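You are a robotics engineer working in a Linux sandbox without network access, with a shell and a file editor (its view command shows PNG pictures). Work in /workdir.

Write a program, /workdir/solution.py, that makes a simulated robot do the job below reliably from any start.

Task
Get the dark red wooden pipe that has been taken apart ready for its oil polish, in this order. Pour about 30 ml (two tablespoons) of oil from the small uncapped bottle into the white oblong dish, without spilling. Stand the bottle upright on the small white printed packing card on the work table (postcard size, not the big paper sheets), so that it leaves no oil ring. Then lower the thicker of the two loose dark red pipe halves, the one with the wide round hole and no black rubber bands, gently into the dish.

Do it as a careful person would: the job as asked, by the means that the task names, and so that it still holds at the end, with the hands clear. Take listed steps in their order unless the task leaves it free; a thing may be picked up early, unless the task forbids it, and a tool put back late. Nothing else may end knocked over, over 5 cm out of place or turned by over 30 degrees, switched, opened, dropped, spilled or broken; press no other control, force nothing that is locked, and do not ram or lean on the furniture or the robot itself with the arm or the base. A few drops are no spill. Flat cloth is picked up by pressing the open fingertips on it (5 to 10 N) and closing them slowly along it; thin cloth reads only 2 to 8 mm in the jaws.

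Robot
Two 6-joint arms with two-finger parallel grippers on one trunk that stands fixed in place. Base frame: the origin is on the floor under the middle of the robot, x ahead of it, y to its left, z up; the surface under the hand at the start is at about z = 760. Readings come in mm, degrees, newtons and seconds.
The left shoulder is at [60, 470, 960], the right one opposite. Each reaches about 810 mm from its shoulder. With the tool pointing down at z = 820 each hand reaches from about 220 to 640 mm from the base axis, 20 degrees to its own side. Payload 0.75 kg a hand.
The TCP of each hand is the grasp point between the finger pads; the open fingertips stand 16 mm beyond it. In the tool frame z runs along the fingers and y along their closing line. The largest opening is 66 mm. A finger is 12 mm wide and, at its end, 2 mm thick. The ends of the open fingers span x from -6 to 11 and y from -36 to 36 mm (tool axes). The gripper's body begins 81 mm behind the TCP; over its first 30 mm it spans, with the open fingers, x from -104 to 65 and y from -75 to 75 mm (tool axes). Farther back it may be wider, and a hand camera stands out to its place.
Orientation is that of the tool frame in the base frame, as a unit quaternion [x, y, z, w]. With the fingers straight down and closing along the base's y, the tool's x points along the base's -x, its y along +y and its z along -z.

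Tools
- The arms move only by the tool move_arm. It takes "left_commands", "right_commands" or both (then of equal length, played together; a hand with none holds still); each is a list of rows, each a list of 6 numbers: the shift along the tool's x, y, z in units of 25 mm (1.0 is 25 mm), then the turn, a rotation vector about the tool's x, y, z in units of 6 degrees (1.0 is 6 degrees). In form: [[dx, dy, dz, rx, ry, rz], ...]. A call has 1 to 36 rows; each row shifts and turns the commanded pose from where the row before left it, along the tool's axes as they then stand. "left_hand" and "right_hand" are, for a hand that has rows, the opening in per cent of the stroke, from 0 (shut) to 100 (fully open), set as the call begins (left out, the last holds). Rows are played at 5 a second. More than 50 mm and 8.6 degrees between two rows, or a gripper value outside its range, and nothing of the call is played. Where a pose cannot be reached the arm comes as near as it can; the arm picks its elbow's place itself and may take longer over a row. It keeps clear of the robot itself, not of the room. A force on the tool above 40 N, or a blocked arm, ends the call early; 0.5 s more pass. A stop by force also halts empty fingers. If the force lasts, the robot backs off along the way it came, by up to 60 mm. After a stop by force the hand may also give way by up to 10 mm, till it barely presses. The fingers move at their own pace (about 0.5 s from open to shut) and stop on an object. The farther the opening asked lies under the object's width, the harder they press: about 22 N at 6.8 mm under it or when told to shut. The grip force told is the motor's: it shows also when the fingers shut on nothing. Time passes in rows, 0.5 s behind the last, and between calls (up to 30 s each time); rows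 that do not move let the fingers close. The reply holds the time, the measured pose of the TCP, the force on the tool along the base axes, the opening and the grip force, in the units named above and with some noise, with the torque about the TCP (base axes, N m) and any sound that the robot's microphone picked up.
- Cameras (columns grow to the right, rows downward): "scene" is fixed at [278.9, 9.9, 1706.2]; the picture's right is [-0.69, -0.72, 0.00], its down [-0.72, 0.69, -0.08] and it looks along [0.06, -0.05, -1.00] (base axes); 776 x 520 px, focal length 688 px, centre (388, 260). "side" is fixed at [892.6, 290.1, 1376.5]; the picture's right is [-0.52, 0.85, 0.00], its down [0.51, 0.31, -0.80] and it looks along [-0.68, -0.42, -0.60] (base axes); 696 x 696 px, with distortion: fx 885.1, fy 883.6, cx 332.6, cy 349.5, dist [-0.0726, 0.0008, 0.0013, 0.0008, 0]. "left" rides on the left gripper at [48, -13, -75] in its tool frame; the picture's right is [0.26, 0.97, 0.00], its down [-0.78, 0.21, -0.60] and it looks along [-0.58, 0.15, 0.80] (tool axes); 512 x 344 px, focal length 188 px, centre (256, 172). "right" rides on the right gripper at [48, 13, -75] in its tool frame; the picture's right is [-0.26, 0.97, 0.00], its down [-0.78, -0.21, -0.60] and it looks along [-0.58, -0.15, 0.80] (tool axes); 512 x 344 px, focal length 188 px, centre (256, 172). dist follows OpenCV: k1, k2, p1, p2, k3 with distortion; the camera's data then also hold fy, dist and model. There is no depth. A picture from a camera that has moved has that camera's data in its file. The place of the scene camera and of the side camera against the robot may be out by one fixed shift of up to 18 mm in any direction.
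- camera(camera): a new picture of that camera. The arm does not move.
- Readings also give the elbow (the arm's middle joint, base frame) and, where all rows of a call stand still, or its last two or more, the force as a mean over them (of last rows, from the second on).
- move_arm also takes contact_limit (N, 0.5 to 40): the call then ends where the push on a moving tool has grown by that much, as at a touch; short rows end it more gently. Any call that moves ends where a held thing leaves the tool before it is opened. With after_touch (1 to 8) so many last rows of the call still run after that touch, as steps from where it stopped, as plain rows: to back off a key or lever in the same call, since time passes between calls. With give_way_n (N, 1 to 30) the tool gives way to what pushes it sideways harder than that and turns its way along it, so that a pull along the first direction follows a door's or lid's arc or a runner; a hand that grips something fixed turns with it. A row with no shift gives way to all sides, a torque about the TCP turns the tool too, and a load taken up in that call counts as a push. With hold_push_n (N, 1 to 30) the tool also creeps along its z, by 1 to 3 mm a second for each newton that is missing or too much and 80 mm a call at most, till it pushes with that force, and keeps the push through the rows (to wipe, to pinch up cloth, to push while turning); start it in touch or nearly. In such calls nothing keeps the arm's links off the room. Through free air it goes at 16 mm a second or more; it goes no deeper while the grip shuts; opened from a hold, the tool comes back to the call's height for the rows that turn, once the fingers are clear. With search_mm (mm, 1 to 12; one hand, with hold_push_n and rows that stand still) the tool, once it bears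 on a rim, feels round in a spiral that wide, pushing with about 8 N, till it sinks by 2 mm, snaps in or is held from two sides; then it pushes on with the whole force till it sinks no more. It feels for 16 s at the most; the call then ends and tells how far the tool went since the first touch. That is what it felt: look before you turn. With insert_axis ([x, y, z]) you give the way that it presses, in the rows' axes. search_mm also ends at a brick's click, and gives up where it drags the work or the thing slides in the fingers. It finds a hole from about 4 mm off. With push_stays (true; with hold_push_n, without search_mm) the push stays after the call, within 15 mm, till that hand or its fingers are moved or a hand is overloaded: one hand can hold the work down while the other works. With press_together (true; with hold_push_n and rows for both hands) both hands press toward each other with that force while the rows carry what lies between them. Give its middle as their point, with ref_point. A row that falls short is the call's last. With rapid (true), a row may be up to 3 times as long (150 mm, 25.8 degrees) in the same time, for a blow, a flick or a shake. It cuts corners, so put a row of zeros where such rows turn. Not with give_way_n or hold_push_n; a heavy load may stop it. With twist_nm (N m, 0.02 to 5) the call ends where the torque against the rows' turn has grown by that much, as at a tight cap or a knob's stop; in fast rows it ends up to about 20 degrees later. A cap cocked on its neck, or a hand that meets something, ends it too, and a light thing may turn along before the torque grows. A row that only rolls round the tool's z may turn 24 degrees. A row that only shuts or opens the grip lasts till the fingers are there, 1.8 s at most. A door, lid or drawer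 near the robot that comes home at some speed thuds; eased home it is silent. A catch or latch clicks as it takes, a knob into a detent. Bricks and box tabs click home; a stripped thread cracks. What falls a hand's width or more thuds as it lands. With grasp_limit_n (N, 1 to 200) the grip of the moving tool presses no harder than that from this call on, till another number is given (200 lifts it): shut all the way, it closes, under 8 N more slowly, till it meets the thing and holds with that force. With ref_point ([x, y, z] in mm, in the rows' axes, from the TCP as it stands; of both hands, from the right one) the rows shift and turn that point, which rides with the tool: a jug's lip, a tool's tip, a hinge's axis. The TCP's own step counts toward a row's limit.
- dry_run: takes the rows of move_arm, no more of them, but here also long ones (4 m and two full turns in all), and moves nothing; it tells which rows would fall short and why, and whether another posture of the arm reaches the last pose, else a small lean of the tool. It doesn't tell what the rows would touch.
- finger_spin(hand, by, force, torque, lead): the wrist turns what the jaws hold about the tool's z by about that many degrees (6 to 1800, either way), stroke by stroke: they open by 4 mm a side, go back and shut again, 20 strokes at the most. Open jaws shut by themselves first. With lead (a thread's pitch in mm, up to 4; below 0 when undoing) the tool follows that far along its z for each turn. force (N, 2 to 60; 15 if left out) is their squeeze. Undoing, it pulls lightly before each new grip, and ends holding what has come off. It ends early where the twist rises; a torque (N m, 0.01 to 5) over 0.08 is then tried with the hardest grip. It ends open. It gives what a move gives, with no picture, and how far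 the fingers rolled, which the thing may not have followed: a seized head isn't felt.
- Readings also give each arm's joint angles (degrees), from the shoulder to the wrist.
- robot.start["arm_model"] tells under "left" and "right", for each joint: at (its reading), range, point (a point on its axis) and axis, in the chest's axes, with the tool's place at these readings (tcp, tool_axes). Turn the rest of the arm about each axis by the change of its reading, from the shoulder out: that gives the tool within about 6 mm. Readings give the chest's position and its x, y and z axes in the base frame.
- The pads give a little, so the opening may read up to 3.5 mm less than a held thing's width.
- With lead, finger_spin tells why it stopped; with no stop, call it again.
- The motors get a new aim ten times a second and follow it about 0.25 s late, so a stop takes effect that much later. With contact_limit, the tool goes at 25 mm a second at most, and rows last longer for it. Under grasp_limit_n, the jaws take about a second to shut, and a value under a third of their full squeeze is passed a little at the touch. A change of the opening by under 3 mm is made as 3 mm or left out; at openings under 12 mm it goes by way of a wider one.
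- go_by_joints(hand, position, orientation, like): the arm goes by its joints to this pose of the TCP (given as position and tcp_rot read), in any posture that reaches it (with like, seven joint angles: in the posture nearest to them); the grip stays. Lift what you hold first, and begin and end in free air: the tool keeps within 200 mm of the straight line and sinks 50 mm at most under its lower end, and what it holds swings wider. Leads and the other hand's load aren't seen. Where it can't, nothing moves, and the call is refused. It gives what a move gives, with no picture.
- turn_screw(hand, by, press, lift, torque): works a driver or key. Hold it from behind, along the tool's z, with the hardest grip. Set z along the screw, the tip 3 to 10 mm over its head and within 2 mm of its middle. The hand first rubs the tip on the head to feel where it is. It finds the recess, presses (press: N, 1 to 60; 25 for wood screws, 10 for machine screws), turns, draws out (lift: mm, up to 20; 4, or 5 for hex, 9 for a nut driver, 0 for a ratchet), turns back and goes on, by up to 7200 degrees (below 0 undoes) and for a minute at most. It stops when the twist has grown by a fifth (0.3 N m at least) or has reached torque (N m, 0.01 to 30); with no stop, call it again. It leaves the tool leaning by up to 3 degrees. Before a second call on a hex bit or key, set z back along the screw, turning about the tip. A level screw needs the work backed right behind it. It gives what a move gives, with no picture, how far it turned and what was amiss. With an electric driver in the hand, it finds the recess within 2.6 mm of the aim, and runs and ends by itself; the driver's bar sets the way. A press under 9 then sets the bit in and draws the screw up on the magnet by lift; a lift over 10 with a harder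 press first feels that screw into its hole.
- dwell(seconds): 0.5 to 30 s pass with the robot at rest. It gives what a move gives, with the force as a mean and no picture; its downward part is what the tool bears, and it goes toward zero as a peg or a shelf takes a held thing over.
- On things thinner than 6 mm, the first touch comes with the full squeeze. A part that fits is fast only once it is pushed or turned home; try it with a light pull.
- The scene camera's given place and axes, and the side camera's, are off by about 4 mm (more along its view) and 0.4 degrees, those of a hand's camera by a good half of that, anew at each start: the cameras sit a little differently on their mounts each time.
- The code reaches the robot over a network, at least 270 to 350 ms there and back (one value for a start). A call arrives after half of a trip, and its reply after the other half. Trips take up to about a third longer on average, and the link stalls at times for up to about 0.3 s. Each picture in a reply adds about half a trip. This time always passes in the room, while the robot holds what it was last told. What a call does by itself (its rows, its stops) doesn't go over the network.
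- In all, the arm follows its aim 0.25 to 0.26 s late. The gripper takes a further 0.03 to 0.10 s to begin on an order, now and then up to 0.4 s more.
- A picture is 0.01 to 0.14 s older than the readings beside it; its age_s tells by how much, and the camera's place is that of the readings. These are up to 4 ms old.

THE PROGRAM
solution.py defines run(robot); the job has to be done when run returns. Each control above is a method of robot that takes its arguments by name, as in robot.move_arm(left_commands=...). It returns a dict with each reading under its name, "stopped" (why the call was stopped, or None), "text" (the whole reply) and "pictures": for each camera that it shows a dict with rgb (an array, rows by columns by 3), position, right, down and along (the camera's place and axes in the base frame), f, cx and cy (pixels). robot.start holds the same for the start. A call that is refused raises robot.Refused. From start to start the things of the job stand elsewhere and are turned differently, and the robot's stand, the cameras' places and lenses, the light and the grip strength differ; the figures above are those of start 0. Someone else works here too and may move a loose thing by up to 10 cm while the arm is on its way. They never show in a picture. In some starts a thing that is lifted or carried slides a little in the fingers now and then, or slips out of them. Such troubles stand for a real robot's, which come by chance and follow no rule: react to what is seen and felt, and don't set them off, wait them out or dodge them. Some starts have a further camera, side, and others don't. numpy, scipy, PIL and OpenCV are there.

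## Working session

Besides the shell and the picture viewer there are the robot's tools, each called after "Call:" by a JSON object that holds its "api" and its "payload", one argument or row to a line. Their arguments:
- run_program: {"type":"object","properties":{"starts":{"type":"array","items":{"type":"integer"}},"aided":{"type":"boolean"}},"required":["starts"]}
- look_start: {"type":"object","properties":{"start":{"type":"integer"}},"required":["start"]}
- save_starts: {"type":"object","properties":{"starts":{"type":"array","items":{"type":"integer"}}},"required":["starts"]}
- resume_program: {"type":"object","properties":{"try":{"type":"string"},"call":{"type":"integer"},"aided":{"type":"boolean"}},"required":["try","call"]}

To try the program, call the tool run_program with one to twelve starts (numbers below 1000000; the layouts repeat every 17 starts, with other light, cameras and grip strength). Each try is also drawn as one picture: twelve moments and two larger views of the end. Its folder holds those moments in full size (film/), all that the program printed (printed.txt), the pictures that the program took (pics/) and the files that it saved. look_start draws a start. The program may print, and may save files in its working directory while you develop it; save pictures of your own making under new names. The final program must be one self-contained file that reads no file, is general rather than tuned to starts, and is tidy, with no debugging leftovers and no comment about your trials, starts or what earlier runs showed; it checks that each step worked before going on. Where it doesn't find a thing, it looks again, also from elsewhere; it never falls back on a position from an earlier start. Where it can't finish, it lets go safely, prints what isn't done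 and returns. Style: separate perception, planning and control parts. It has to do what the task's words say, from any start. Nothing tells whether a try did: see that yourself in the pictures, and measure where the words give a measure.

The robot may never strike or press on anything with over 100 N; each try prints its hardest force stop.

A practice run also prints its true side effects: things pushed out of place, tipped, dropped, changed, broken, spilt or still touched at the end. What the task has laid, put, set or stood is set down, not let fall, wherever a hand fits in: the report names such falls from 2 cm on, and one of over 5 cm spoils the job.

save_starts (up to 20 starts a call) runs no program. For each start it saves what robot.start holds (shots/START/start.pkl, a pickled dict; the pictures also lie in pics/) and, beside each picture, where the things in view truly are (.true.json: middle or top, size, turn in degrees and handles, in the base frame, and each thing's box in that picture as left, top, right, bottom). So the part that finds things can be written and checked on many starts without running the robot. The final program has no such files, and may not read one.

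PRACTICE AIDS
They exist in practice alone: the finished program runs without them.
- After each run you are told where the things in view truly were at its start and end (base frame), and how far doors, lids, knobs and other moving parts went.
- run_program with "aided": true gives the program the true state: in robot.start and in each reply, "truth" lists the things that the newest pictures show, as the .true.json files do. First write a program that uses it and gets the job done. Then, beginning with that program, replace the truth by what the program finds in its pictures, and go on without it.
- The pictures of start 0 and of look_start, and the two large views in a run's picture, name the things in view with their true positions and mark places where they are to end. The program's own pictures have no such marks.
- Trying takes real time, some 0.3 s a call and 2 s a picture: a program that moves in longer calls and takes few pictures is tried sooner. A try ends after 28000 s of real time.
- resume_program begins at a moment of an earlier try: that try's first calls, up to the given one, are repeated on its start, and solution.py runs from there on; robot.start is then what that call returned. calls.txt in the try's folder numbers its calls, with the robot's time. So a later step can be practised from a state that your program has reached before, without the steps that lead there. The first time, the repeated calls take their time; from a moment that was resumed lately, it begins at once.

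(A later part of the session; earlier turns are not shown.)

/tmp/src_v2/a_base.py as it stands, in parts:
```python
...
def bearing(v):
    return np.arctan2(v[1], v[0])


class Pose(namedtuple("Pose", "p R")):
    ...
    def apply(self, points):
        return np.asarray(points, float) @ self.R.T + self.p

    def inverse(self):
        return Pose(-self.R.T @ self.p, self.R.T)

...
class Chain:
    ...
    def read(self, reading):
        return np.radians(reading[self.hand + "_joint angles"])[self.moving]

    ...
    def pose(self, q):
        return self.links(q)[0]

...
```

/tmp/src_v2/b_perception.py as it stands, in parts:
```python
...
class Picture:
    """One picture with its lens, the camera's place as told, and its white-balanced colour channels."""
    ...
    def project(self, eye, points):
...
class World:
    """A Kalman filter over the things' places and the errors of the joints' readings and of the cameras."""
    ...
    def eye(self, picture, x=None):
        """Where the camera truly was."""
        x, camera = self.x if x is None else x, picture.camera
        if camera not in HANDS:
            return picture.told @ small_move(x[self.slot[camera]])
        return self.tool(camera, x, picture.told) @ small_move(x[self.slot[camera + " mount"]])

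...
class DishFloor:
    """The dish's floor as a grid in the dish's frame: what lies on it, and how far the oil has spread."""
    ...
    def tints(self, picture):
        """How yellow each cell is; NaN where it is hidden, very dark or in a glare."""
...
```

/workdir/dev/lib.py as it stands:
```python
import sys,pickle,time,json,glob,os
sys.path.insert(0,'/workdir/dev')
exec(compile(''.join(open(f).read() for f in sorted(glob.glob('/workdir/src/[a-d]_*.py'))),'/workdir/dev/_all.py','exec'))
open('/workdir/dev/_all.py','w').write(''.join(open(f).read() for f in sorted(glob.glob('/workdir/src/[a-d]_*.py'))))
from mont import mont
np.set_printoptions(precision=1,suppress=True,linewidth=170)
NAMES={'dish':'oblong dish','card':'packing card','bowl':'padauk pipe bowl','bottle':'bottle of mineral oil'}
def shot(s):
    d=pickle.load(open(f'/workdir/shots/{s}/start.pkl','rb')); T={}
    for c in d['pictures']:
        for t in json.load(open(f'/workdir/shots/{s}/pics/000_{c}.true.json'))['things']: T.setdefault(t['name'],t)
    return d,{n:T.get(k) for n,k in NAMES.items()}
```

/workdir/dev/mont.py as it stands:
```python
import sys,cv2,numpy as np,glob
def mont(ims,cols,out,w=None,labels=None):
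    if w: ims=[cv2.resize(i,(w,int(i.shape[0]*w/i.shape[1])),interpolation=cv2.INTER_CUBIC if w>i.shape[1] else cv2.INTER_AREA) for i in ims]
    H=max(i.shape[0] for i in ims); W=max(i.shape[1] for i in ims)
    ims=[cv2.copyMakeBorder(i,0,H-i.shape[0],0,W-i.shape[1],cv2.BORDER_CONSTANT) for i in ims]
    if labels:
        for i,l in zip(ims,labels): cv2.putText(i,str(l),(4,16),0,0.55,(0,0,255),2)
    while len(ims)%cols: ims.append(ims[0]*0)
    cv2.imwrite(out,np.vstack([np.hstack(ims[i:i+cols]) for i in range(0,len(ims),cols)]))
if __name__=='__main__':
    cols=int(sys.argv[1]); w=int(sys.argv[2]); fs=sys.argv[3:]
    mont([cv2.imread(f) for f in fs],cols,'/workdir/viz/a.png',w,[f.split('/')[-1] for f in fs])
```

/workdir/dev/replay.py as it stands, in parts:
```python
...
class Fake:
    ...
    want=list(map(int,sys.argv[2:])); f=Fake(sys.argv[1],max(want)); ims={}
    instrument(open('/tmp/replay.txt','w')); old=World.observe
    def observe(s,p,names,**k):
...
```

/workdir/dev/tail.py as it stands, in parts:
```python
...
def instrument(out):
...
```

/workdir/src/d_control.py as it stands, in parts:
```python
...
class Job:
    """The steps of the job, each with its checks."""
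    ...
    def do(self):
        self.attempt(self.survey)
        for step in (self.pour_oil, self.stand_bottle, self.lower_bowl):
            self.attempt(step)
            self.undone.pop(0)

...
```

View /workdir/runs/010_start2/film.png

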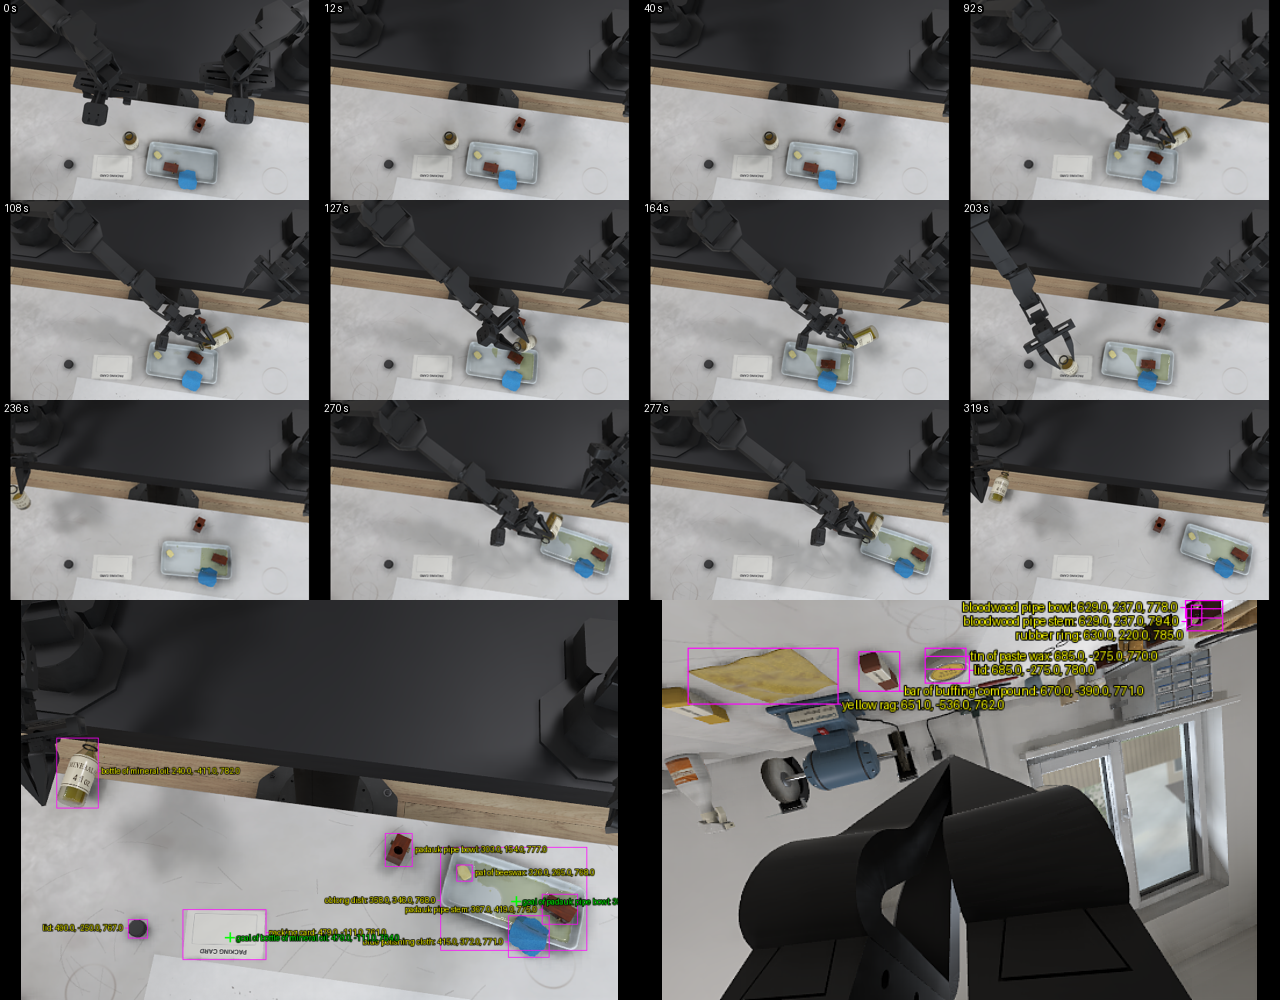

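```bash
cd /workdir && grep -n "" runs/010_start2/dbg.txt | sed -n '25,62p' | cut -c1-175 | grep -v "^[0-9]*:oil"; ls runs/010_start2/pics/*right.png | tr '\n' ' '; cd runs/010_start2/pics; python3 /workdir/dev/mont.py 3 560 $(ls *right.png | sed -n '6,14p')
```

```text
25:observe: #21 right bottle+[400.9 -60.9] bowl+[306.8 155.1] dish. card+[ 484.1 -110.7] off=[ 2.  -0.  -0.1 -4.  -2.5  4. ] z=762.0
26:follow: 2 r t=50.1 p=[375.  -93.4  94. ] lack=[-0.2  1.2 -0.5] 0.5d q=[ 50.  22. 128.  -1. -30.   1.] F=[-9.5, -8.3, 6.5] w=66.0
27:observe: #23 right bottle+[401.2 -61. ] bowl+[306.9 155. ] dish. card+[ 484.5 -110.6] off=[ 1.5  0.  -0.2 -2.7 -2.5  2.6] z=761.9
28:follow: 2 r t=53.1 p=[395.9 -66.6  67.7] lack=[ 0.3 -0.4 -0.9] 0.3d q=[ 50.  30. 120.  -0. -30.   0.] F=[-6.9, -9.3, 7.7] w=66.0
29:observe: #25 right bottle+[401.2 -60.5] bowl+[306.8 155.7] dish. card. off=[ 1.4  0.2 -0.5 -3.1 -2.4  2.7] z=762.1
30:nudge: r t=55.5 p=[401.9 -58.5  58. ] lack=[0.9 0.1 0.6] 0.2d q=[ 50.  33. 117.  -0. -30.   0.] F=[-7.2, -10.4, 8.3] w=66.0
31:grip: right 0 w=43.9 g=23.9
32:follow: #28 bottle True slide=[-0.2  0.6 -0.1] [ 0.1 -0.4 -0.9]
33:observe: #28 right bowl+[306.7 155.5] dish. card. off=[ 1.4  0.2 -0.3 -3.  -2.5  2.9] z=762.0
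34:follow: 2 r t=61.1 p=[401.9 -58.3 105.1] lack=[ 1.2 -0.7  2.8] 0.5d q=[ 50.  25. 118.  -1. -23.   1.] F=[8.7, 12.4, -12.5] w=43.9
35:follow: #30 bottle True slide=[-14.4   1.5   4.1] [ 0.4  3.3 -1. ]
36:observe: #30 right bowl+[306.7 155.4] dish. card+[ 484.4 -110. ] off=[ 1.4  0.1 -0.3 -3.1 -2.5  2.8] z=762.0
37:pour: [11.  8.  4.] side 1 pitch 18 h 88 [1.9s]
38:watch: [245.7 286.5 923.9]
39:follow: 1 l t=70.5 p=[245.7 287.  162.7] lack=[ 0.  -0.5  1.1] 0.5d q=[ 44. -36. 164.   4.   2.  -4.] F=[9.4, -9.7, -0.1] w=66.0
40:observe: #32 left bowl+[305.4 154.5] dish+[439.1 111.2] card. off=[ 0.7  0.7 -1.  -2.3  0.8  2.2] z=762.0
41:follow: 1 r t=74.0 p=[ 474.  -112.5   98.1] lack=[ 4.3 -2.9  0.8] 0.8d q=[ 41.  29. 116.  -1. -28.   2.] F=[-8.7, -6.8, 6.2] w=43.9
42:follow: #35 bottle True slide=[-14.3   1.1   4.4] [ 0.3  3.8 -0.9]
43:observe: #35 right bowl. dish. card. off=[ 1.6 -0.1 -0.  -3.4 -2.6  3.2] z=762.0
44:observe: #36 scene dish+[439.1 111.2] z=762.0
45:observe: #37 left dish+[439.1 111.2] off=[ 0.7  0.7 -1.  -2.3  0.8  2.2] z=762.0
47:follow: 1 r t=86.1 p=[390.3 151.3  98. ] lack=[-0.8  0.   3.4] 0.4d q=[ 62.  51.  73.   0. -13.  44.] F=[-12.6, -20.9, 4.6] w=43.9
48:follow: 3 r t=90.2 p=[377.3 173.3  81.7] lack=[-1.4  1.3  5.6] 1.1d q=[ 64.  56.  69.   1. -16.  81.] F=[-10.0, -21.5, 6.7] w=43.9
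49:nudge: r t=91.9 p=[374.1 175.5  84. ] lack=[ 1.8 -0.9  3.4] 0.5d q=[ 64.  56.  69.  -1. -17.  84.] F=[11.3, 19.9, -11.3] w=43.9 tilt=75.3
50:nudge: r t=93.2 p=[375.4 175.5  87.3] lack=[ 0.5 -0.4 -0.6] 0.1d q=[ 64.  56.  69.  -0. -17.  84.] F=[9.2, 17.1, -11.9] w=43.9 tilt=76.0
51:observe: #42 scene dish+[439.1 111.2] z=762.0
52:observe: #43 left dish+[439.1 111.2] off=[ 0.7  0.7 -1.  -2.3  0.8  2.2] z=762.0
54:nudge: r t=96.3 p=[376.3 175.3  89.2] lack=[-0.3  0.5 -3.4] 0.5d q=[ 64.  56.  69.   1. -17.  85.] F=[-9.0, -19.1, 6.1] w=43.9 tilt=77.5
55:observe: #45 scene dish+[439.1 111.2] z=762.0
56:observe: #46 left dish+[439.1 111.2] off=[ 0.7  0.7 -1.  -2.3  0.8  2.2] z=762.0
58:nudge: r t=99.1 p=[376.5 177.1  86.4] lack=[-0.4 -0.7 -1.6] 0.5d q=[ 64.  56.  68.   0. -16.  86.] F=[-11.6, -22.4, 6.8] w=43.9 tilt=78.6
59:observe: #48 scene dish+[439.1 111.2] z=762.0
60:observe: #49 left dish+[439.1 111.2] off=[ 0.7  0.7 -1.  -2.3  0.8  2.2] z=762.0
62:nudge: r t=101.8 p=[377.  176.9  84.3] lack=[-0.7  0.2 -0.4] 0.3d q=[ 64.  57.  68.   1. -16.  88.] F=[-9.7, -16.8, 6.0] w=43.9 tilt=80.4
runs/010_start2/pics/000_right.png runs/010_start2/pics/017_right.png runs/010_start2/pics/020_right.png runs/010_start2/pics/027_right.png runs/010_start2/pics/029_right.png runs/010_start2/pics/032_right.png runs/010_start2/pics/035_right.png runs/010_start2/pics/038_right.png runs/010_start2/pics/045_right.png runs/010_start2/pics/094_right.png runs/010_start2/pics/118_right.png runs/010_start2/pics/140_right.png 
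```

View /workdir/viz/a.png

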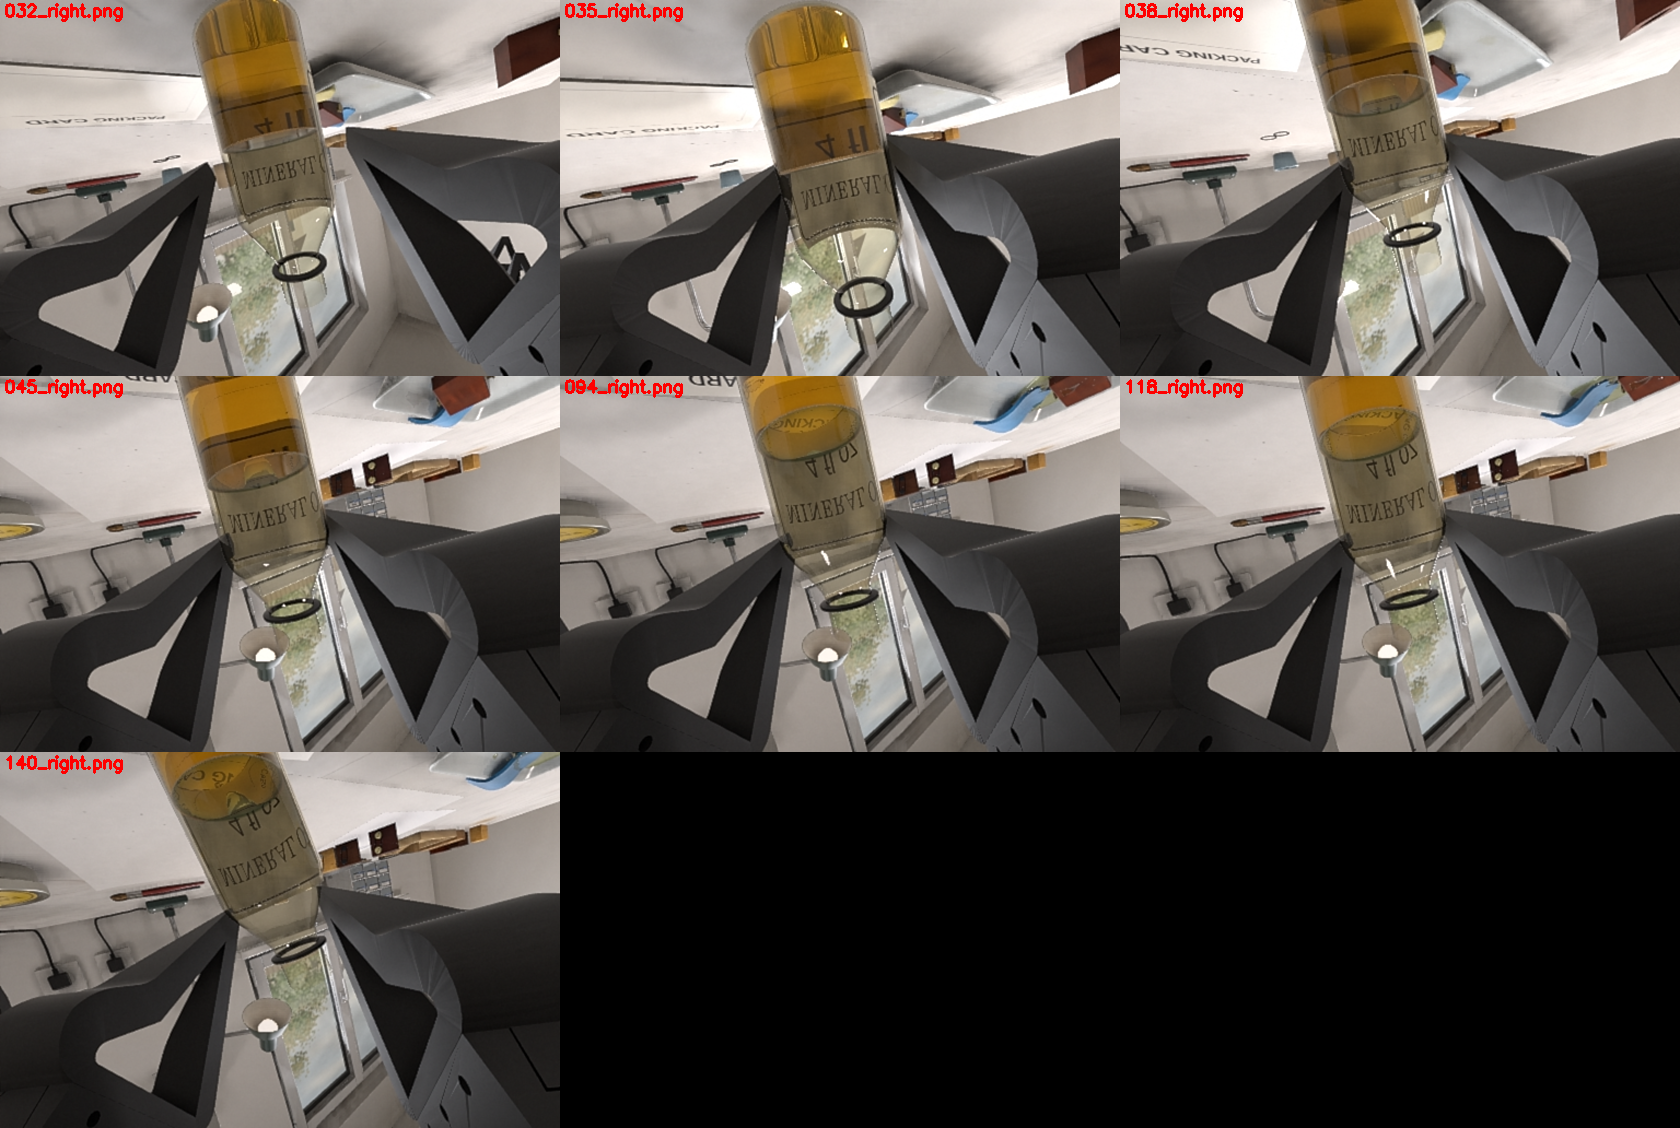

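```bash
cd /workdir/dev && cat > t14.py <<'E'
"""calibration replay: per stage level picture and rest tint map"""
from replay import *
exec(open('/workdir/dev/calib.py').read())
f=Fake(sys.argv[1]); ims=[]; maps=[]; instrument(open('/tmp/replay.txt','w')); old=World.follow
oi=Picture.__init__
def init(s,c,d): oi(s,c,d); s.rgb=d['rgb']
Picture.__init__=init
def follow(s,p,name):
    r=old(s,p,name); rgb=p.rgb; z=3
    im=cv2.resize(np.ascontiguousarray(rgb[:,:,::-1]),None,fx=z,fy=z,interpolation=cv2.INTER_CUBIC); eye=s.eye(p); pose=s.pose('bottle'); e=pose.inverse().apply(eye.p); print(p.n,'eye',e,s.x[s.slot['bottle in hand']][:3])
    for h in range(0,66,1):
        pt=pose.apply([21.4*np.cos(bearing(e)),21.4*np.sin(bearing(e)),h]); u=(p.project(eye,pt)+.5)*z-.5; L=9 if h%5==0 else 3
        cv2.line(im,(int(u[0]-L),int(u[1])),(int(u[0]+L),int(u[1])),(255,0,0),1)
        if h%5==0: cv2.putText(im,str(h),(int(u[0]+12),int(u[1]+4)),0,.4,(255,0,0),1)
    ims.append(im[60:600,540:900]); return r
World.follow=follow
oo=DishFloor.oil
def oil(s,pictures,source):
    r=oo(s,pictures,source); t=s.tints(pictures[0])-s.dry['scene']; t2=s.tints(pictures[1])-s.dry[pictures[1].camera]
    print(f"   t={s.world.reading['t']} oil {r[0]:.1f} tilt {np.degrees(np.arccos(s.world.pose('bottle').R[2,2])):.1f} med {np.nanmedian(t):.3f} {np.nanmedian(t2):.3f} wet {np.mean(t[t==t]>.06):.2f} meanwet {np.mean(t[t>.06]):.3f}") if r[0]>0 else 0
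    return r
DishFloor.oil=oil
try: Job(f).do()
except (End,Failure): pass
mont(ims[2:],5,'/workdir/viz/a.png',None,range(99))
E
python3 t14.py 010_start7 2>&1 | grep -v Warn
```

```text
28 eye [-59.6 -57.8  50.6] [-0.8 -2.4 -0.8]
30 eye [-59.9 -57.8  51.3] [-0.8 -2.4 -0.8]
35 eye [-60.3 -58.1  51.8] [-0.6 -2.8 -0.6]
   t=107.9 oil 1.6 tilt 82.0 med -0.007 -0.027 wet 0.08 meanwet 0.142
   t=110.7 oil 5.7 tilt 83.3 med 0.002 -0.022 wet 0.29 meanwet 0.190
   t=115.4 oil 9.7 tilt 39.7 med 0.004 -0.000 wet 0.27 meanwet 0.165
   t=125.0 oil 10.1 tilt 1.0 med 0.007 0.013 wet 0.33 meanwet 0.164
67 eye [-60.2 -58.2  52.2] [-0.6 -2.8 -0.6]
   t=138.8 oil 10.1 tilt 0.6 med 0.008 0.012 wet 0.33 meanwet 0.160
stage 83.5 [10.1 10.2] 70
   t=153.1 oil 8.0 tilt 81.9 med 0.005 0.042 wet 0.37 meanwet 0.147
   t=156.3 oil 8.8 tilt 84.9 med 0.007 0.045 wet 0.38 meanwet 0.179
   t=159.0 oil 12.6 tilt 84.7 med 0.012 0.159 wet 0.41 meanwet 0.191
   t=163.6 oil 16.6 tilt 39.7 med 0.015 0.085 wet 0.42 meanwet 0.178
   t=173.2 oil 17.3 tilt 0.6 med 0.113 0.157 wet 0.53 meanwet 0.179
90 eye [-59.9 -58.1  52.1] [-0.6 -2.8 -0.6]
   t=187.1 oil 17.8 tilt 0.4 med 0.128 0.159 wet 0.55 meanwet 0.175
stage 84.7 [17.8 17.9] 93
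   t=201.6 oil 17.9 tilt 82.8 med 0.115 0.160 wet 0.53 meanwet 0.161
   t=204.7 oil 18.1 tilt 86.0 med 0.129 0.171 wet 0.54 meanwet 0.176
   t=207.6 oil 20.3 tilt 86.5 med 0.141 0.193 wet 0.55 meanwet 0.191
   t=212.6 oil 23.7 tilt 39.6 med 0.172 0.184 wet 0.64 meanwet 0.185
   t=222.2 oil 25.2 tilt 0.4 med 0.182 0.203 wet 0.77 meanwet 0.186
113 eye [-60.2 -58.1  52.3] [-0.6 -2.8 -0.6]
   t=236.3 oil 26.6 tilt 0.3 med 0.180 0.199 wet 0.81 meanwet 0.183
stage 85.9 [26.6 26.7] 116
   t=250.6 oil 27.1 tilt 84.6 med 0.166 0.174 wet 0.76 meanwet 0.170
   t=253.6 oil 27.1 tilt 87.1 med 0.171 0.182 wet 0.76 meanwet 0.175
   t=256.8 oil 27.5 tilt 87.5 med 0.182 0.196 wet 0.77 meanwet 0.186
   t=261.6 oil 10.1 tilt 39.9 med 0.101 0.090 wet 0.96 meanwet 0.102
   t=271.2 oil 23.3 tilt 0.9 med 0.106 0.106 wet 0.95 meanwet 0.106
136 eye [-60.  -57.7  52.4] [-0.6 -2.8 -0.6]
   t=285.0 oil 23.4 tilt 0.5 med 0.106 0.105 wet 0.95 meanwet 0.107
stage 87.1 [23.4 23.4] 139
   t=299.8 oil 4.2 tilt 85.6 med 0.093 0.075 wet 0.95 meanwet 0.095
   t=302.9 oil 32.2 tilt 88.6 med 0.181 0.172 wet 0.99 meanwet 0.177
   t=305.6 oil 32.6 tilt 88.4 med 0.189 0.191 wet 1.00 meanwet 0.189
   t=310.6 oil 23.4 tilt 39.9 med 0.111 0.101 wet 0.97 meanwet 0.111
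   t=320.2 oil 28.3 tilt 0.7 med 0.116 0.118 wet 0.96 meanwet 0.116
159 eye [-60.  -57.9  52.2] [-0.6 -2.8 -0.7]
   t=334.0 oil 28.3 tilt 0.3 med 0.116 0.118 wet 0.96 meanwet 0.116
stage 88.3 [28.3 28.3] 162
   t=348.8 oil 8.8 tilt 87.0 med 0.104 0.086 wet 0.97 meanwet 0.104
   t=351.9 oil 32.5 tilt 89.5 med 0.198 0.205 wet 0.99 meanwet 0.195
   t=355.0 oil 32.7 tilt 89.7 med 0.211 0.225 wet 1.00 meanwet 0.209
   t=359.8 oil 28.4 tilt 39.8 med 0.121 0.113 wet 0.99 meanwet 0.120
   t=369.5 oil 29.6 tilt 0.7 med 0.124 0.129 wet 0.98 meanwet 0.124
182 eye [-60.1 -57.9  52.1] [-0.5 -2.8 -0.7]
   t=383.3 oil 29.6 tilt 0.3 med 0.125 0.129 wet 0.97 meanwet 0.124
stage 89.5 [29.6 29.6] 185
   t=398.1 oil 22.5 tilt 87.8 med 0.112 0.097 wet 0.98 meanwet 0.112
   t=401.4 oil 32.8 tilt 91.0 med 0.216 0.234 wet 1.00 meanwet 0.217
   t=404.3 oil 32.8 tilt 91.3 med 0.231 0.253 wet 1.00 meanwet 0.228
   t=409.5 oil 30.2 tilt 39.7 med 0.131 0.126 wet 0.99 meanwet 0.129
   t=419.1 oil 30.6 tilt 0.7 med 0.136 0.143 wet 0.99 meanwet 0.135
205 eye [-60.3 -57.9  52.2] [-0.5 -2.8 -0.7]
   t=432.9 oil 30.6 tilt 0.3 med 0.137 0.143 wet 0.99 meanwet 0.134
stage 90.7 [30.6 30.6] 208
   t=447.9 oil 28.9 tilt 89.5 med 0.123 0.112 wet 0.99 meanwet 0.122
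   t=450.9 oil 29.2 tilt 91.8 med 0.124 0.114 wet 0.99 meanwet 0.123
   t=453.7 oil 29.9 tilt 91.9 med 0.127 0.117 wet 1.00 meanwet 0.128
   t=458.8 oil 30.6 tilt 39.7 med 0.135 0.131 wet 0.99 meanwet 0.133
   t=468.2 oil 30.7 tilt 0.4 med 0.140 0.147 wet 0.99 meanwet 0.138
228 eye [-59.9 -57.7  52.3] [-0.5 -2.8 -0.7]
   t=481.7 oil 30.9 tilt 0.1 med 0.140 0.148 wet 0.99 meanwet 0.138
stage 91.9 [30.9 30.9] 231
```

View /workdir/viz/a.png

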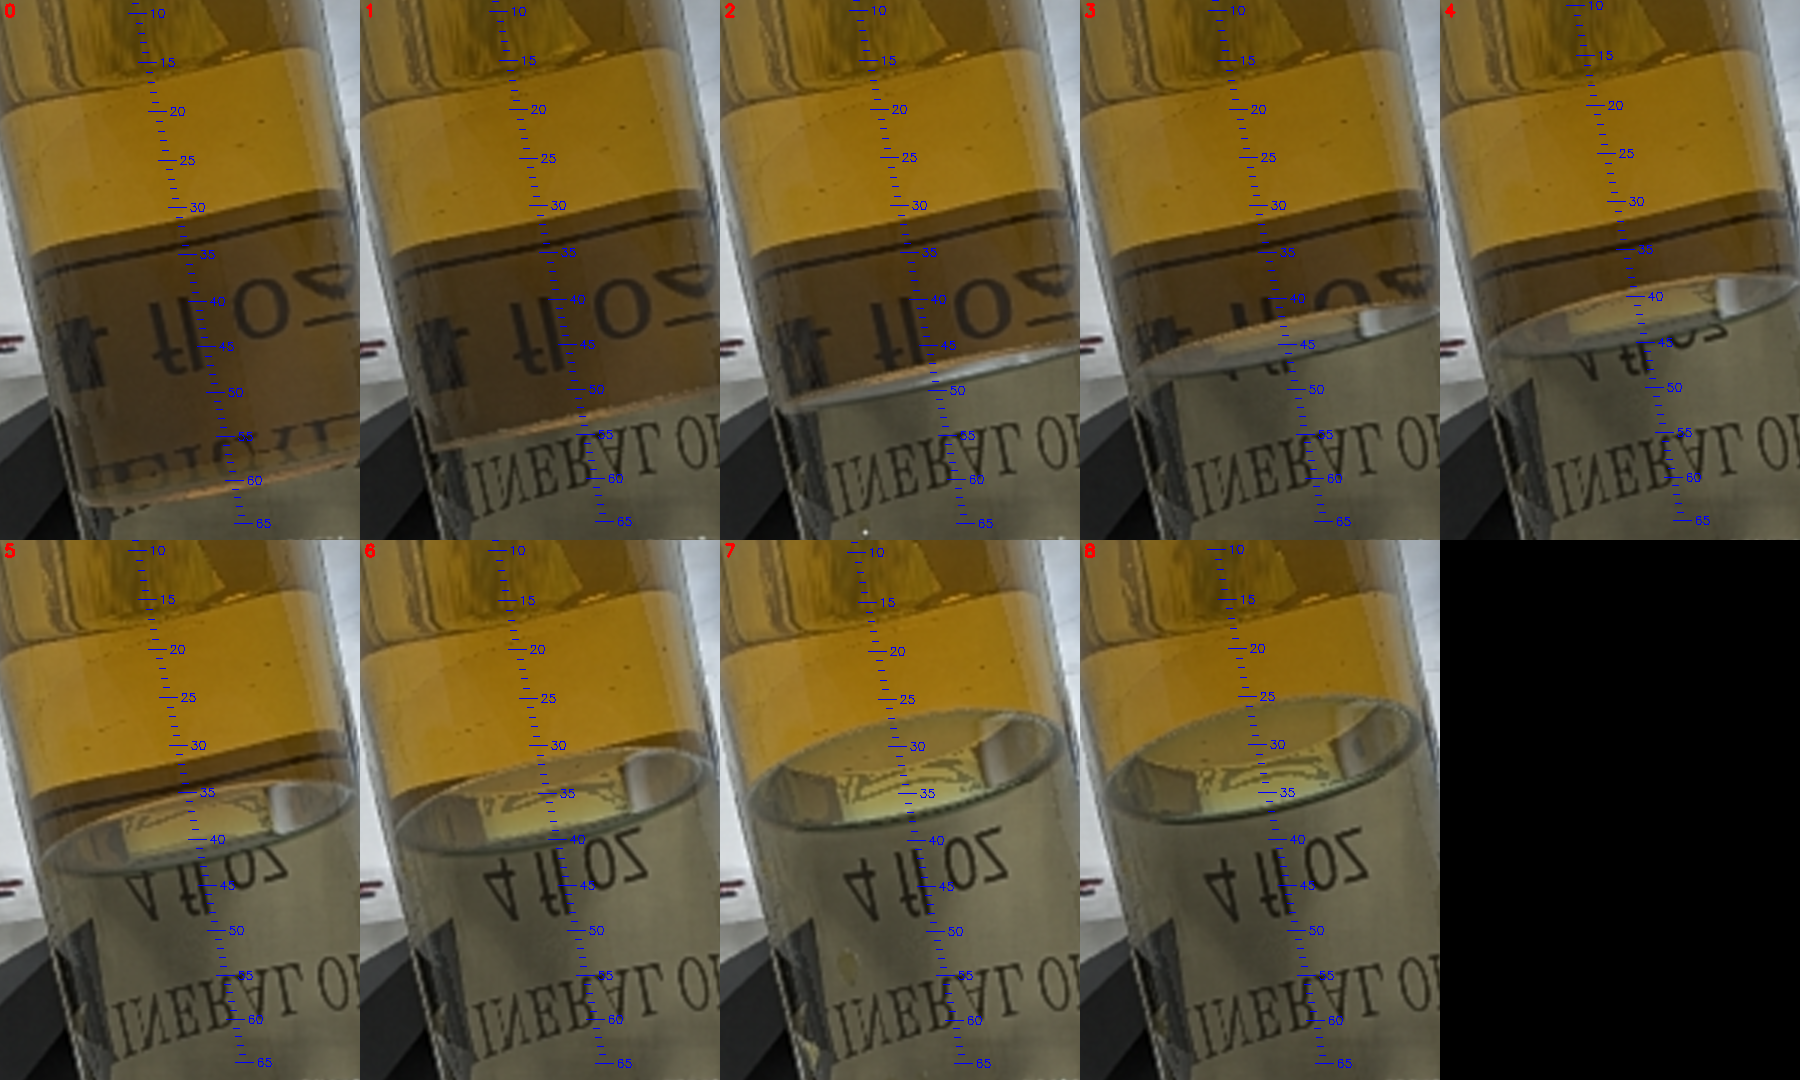

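```bash
cd /workdir; cat build.sh; wc -l src/*; cat src/a_base.py
```

```text
#!/bin/bash
cd /workdir; cat src/[a-d]_*.py > solution.py
if [ "$1" = dev ]; then cat dev/tail.py >> solution.py; fi
python3 -m py_compile solution.py
  183 src/a_base.py
  616 src/b_perception.py
  282 src/c_planning.py
  411 src/d_control.py
 1492 total
"""Oil a wooden pipe: pour 30 ml into the dish, stand the bottle on the card, lay the pipe bowl in the dish.

The file has three parts. Perception fits the known shapes of the things to the pictures, and with
them the errors of the arms' joint readings. Planning picks grips, spots and paths that keep clear
of everything. Control moves the arms, and checks each step before it goes on.
Lengths are in mm, angles in radians, places in the robot's base frame.
"""
import itertools
from collections import namedtuple
from functools import lru_cache

import cv2
import numpy as np
from scipy import ndimage
from scipy.spatial import cKDTree
from scipy.spatial.transform import Rotation

DEG = np.pi / 180
UP = np.array([0.0, 0.0, 1.0])
HANDS = ("left", "right")

OIL_WANTED = 30.0          # ml
PUDDLE_DEPTH = 2.25        # the depth to which the oil spreads on a flat floor
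TABLE_Z = 760.0
FULL_OPENING = 66.0

DISH_HALF = (112.0, 55.0)
DISH_RIM_HALF = (110.2, 52.4)
DISH_FLOOR_HALF = (100.0, 43.0)
DISH_FLOOR_Z, DISH_RIM_Z, DISH_CONTENTS_Z = 4.0, 16.0, 28.0
CARD_HALF, CARD_Z = (63.5, 38.0), 1.8
BOTTLE_RADIUS, BOTTLE_HEIGHT, SHOULDER_Z = 23.0, 123.0, 90.0
WALL_RADIUS, OIL_RADIUS, OIL_BOTTOM_Z = 22.0, 20.8, 3.0
RING_RADIUS, RING_Z = 11.6, 108.0
BOWL_HALF = (22.2, 12.7)   # a wedge, tall at its -x end, where the hole is
BOWL_TALL, BOWL_LOW = 34.7, 22.6
BOWL_PINS = (-14.0, 20.0)  # how far its brass pins reach to either side
HOLE_X, HOLE_RADIUS = -7.6, 7.3


class Failure(Exception):
    """A step that cannot be done."""


class Setback(Failure):
    """A step that did not work, and may be tried again."""


def unit(v):
    v = np.asarray(v, float)
    return v / np.maximum(np.linalg.norm(v, axis=-1, keepdims=True), 1e-12)


def turn(rotvec):
    return cv2.Rodrigues(np.asarray(rotvec, float))[0]


def yawed(angle):
    return turn(UP * angle)


def rotvec(matrix):
    return Rotation.from_matrix(matrix).as_rotvec()


def bearing(v):
    return np.arctan2(v[1], v[0])


class Pose(namedtuple("Pose", "p R")):
    """A place and an orientation; the columns of R are the frame's axes."""

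    def apply(self, points):
        return np.asarray(points, float) @ self.R.T + self.p

    def inverse(self):
        return Pose(-self.R.T @ self.p, self.R.T)

    def __matmul__(self, other):
        return Pose(self.apply(other.p), self.R @ other.R)

    def shifted(self, by):
        return Pose(self.p + by, self.R)

    def to(self, goal):
        """The shift and the rotation vector that lead to the goal."""
        return np.concatenate([goal.p - self.p, rotvec(goal.R @ self.R.T)])


def small_move(six):
    return Pose(np.asarray(six[:3], float), turn(six[3:]))


def read_pose(reading, hand):
    return Pose(np.array(reading[hand + "_position"], float),
                Rotation.from_quat(reading[hand + "_tcp_rot"]).as_matrix())


def slab(*sections):
    """The corners of a convex body, from its cross-sections (z, least x, most x, least y, most y)."""
    return np.array([[x, y, z] for z, x0, x1, y0, y1 in sections for x in (x0, x1) for y in (y0, y1)], float)


def block(xs, ys, zs):
    return slab((zs[0], *xs, *ys), (zs[1], *xs, *ys))


PLATFORM = block((-300, 187), (-700, 700), (780, 852))
PALM = [block((-30, 28), (-75, 75), (-135, -81)), block((-125, -30), (-26, 26), (-155, -92)),
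        block((28, 65), (-25, 25), (-97, -73)), block((-35, 35), (-35, 35), (-220, -135))]


def fingers(opening):
    y = opening / 2
    tip, middle, root = (17, -7, 10, y, y + 4), (-35, -20, 20, y, y + 22), (-81, -32, 32, y, y + 34)
    return [body * [1, side, 1] for body in (slab(tip, middle), slab(middle, root)) for side in (-1, 1)]


class Chain:
    """The kinematics of one arm: waist, shoulder, elbow, forearm roll, wrist pitch and wrist roll."""

    FOREARM_ROLL = 3
    LEVER = np.array([1.0, 1.0, 1.0, 120.0, 120.0, 120.0])

    def __init__(self, start, hand):
        model = start["arm_model"][hand]
        chest = Pose(np.array(start["chest position"], float), np.array(start["chest axes"], float).T)
        limits = np.radians(model["range"])
        self.hand = hand
        self.moving = np.flatnonzero(limits[:, 1] > limits[:, 0])
        self.limits = limits[self.moving] + [5 * DEG, -5 * DEG]
        self.zero = np.radians(model["at"])[self.moving]
        self.points = chest.apply(np.array(model["point"])[self.moving])
        self.axes = unit(np.array(model["axis"])[self.moving] @ chest.R.T)
        self.tool = Pose(chest.apply(model["tcp"]),
                         Rotation.from_matrix(chest.R @ np.array(model["tool_axes"]).T).as_matrix())
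        self.shoulder = self.points[1]

    def read(self, reading):
        return np.radians(reading[self.hand + "_joint angles"])[self.moving]

    def links(self, q):
        """The tool's pose, and a point and the direction of each joint's axis."""
        pose, points, axes = Pose(np.zeros(3), np.eye(3)), [], []
        for point, axis, angle in zip(self.points, self.axes, q - self.zero):
            points.append(pose.apply(point))
            axes.append(pose.R @ axis)
            step = turn(axis * angle)
            pose = pose @ Pose(point - step @ point, step)
        return pose @ self.tool, np.array(points), np.array(axes)

    def pose(self, q):
        return self.links(q)[0]

    def limbs(self, q):
        """The upper arm and the forearm as convex bodies."""
        _, points, axes = self.links(q)
        frames = [(points[1], points[2], 55), (points[2], points[4], 40)]
        return [Pose(a, np.column_stack([axes[2], np.cross(unit(b - a), axes[2]), unit(b - a)])).apply(
            block((-half, half), (-half, half), (-25, np.linalg.norm(b - a) + 25))) for a, b, half in frames]

    def step(self, q, error, roll_damping):
        """The change of the joints that makes good a small error of the tool's pose."""
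        pose, points, axes = self.links(q)
        slopes = np.vstack([np.cross(axes, pose.p - points).T, axes.T]) * self.LEVER[:, None]
        damping = np.full(6, 4.0)
        damping[self.FOREARM_ROLL] = roll_damping
        return np.linalg.solve(slopes.T @ slopes + np.diag(damping ** 2), slopes.T @ (error * self.LEVER))

    def solve(self, goal):
        """The joints that reach the goal, without rolling the forearm if that will do; None if out of reach."""
        swing = bearing(goal.apply(-100 * UP) - self.shoulder) - bearing(self.points[4] - self.shoulder)
        q = np.array([self.zero[0] + swing * np.sign(self.axes[0, 2]), 25 * DEG, 100 * DEG, 0, 0, 0])
        for roll_damping in (1e6, 4.0):
            for _ in range(20):
                error = self.pose(q).to(goal)
                step = self.step(q, error, roll_damping)
                if np.abs(step).max() < 2e-4:
                    break
                q = np.clip(q + step * min(1, 0.7 / np.abs(step).max()), *self.limits.T)
            if np.linalg.norm(error[:3]) < 0.6 and np.linalg.norm(error[3:]) < 1.5 * DEG:
                return q
        return None
```

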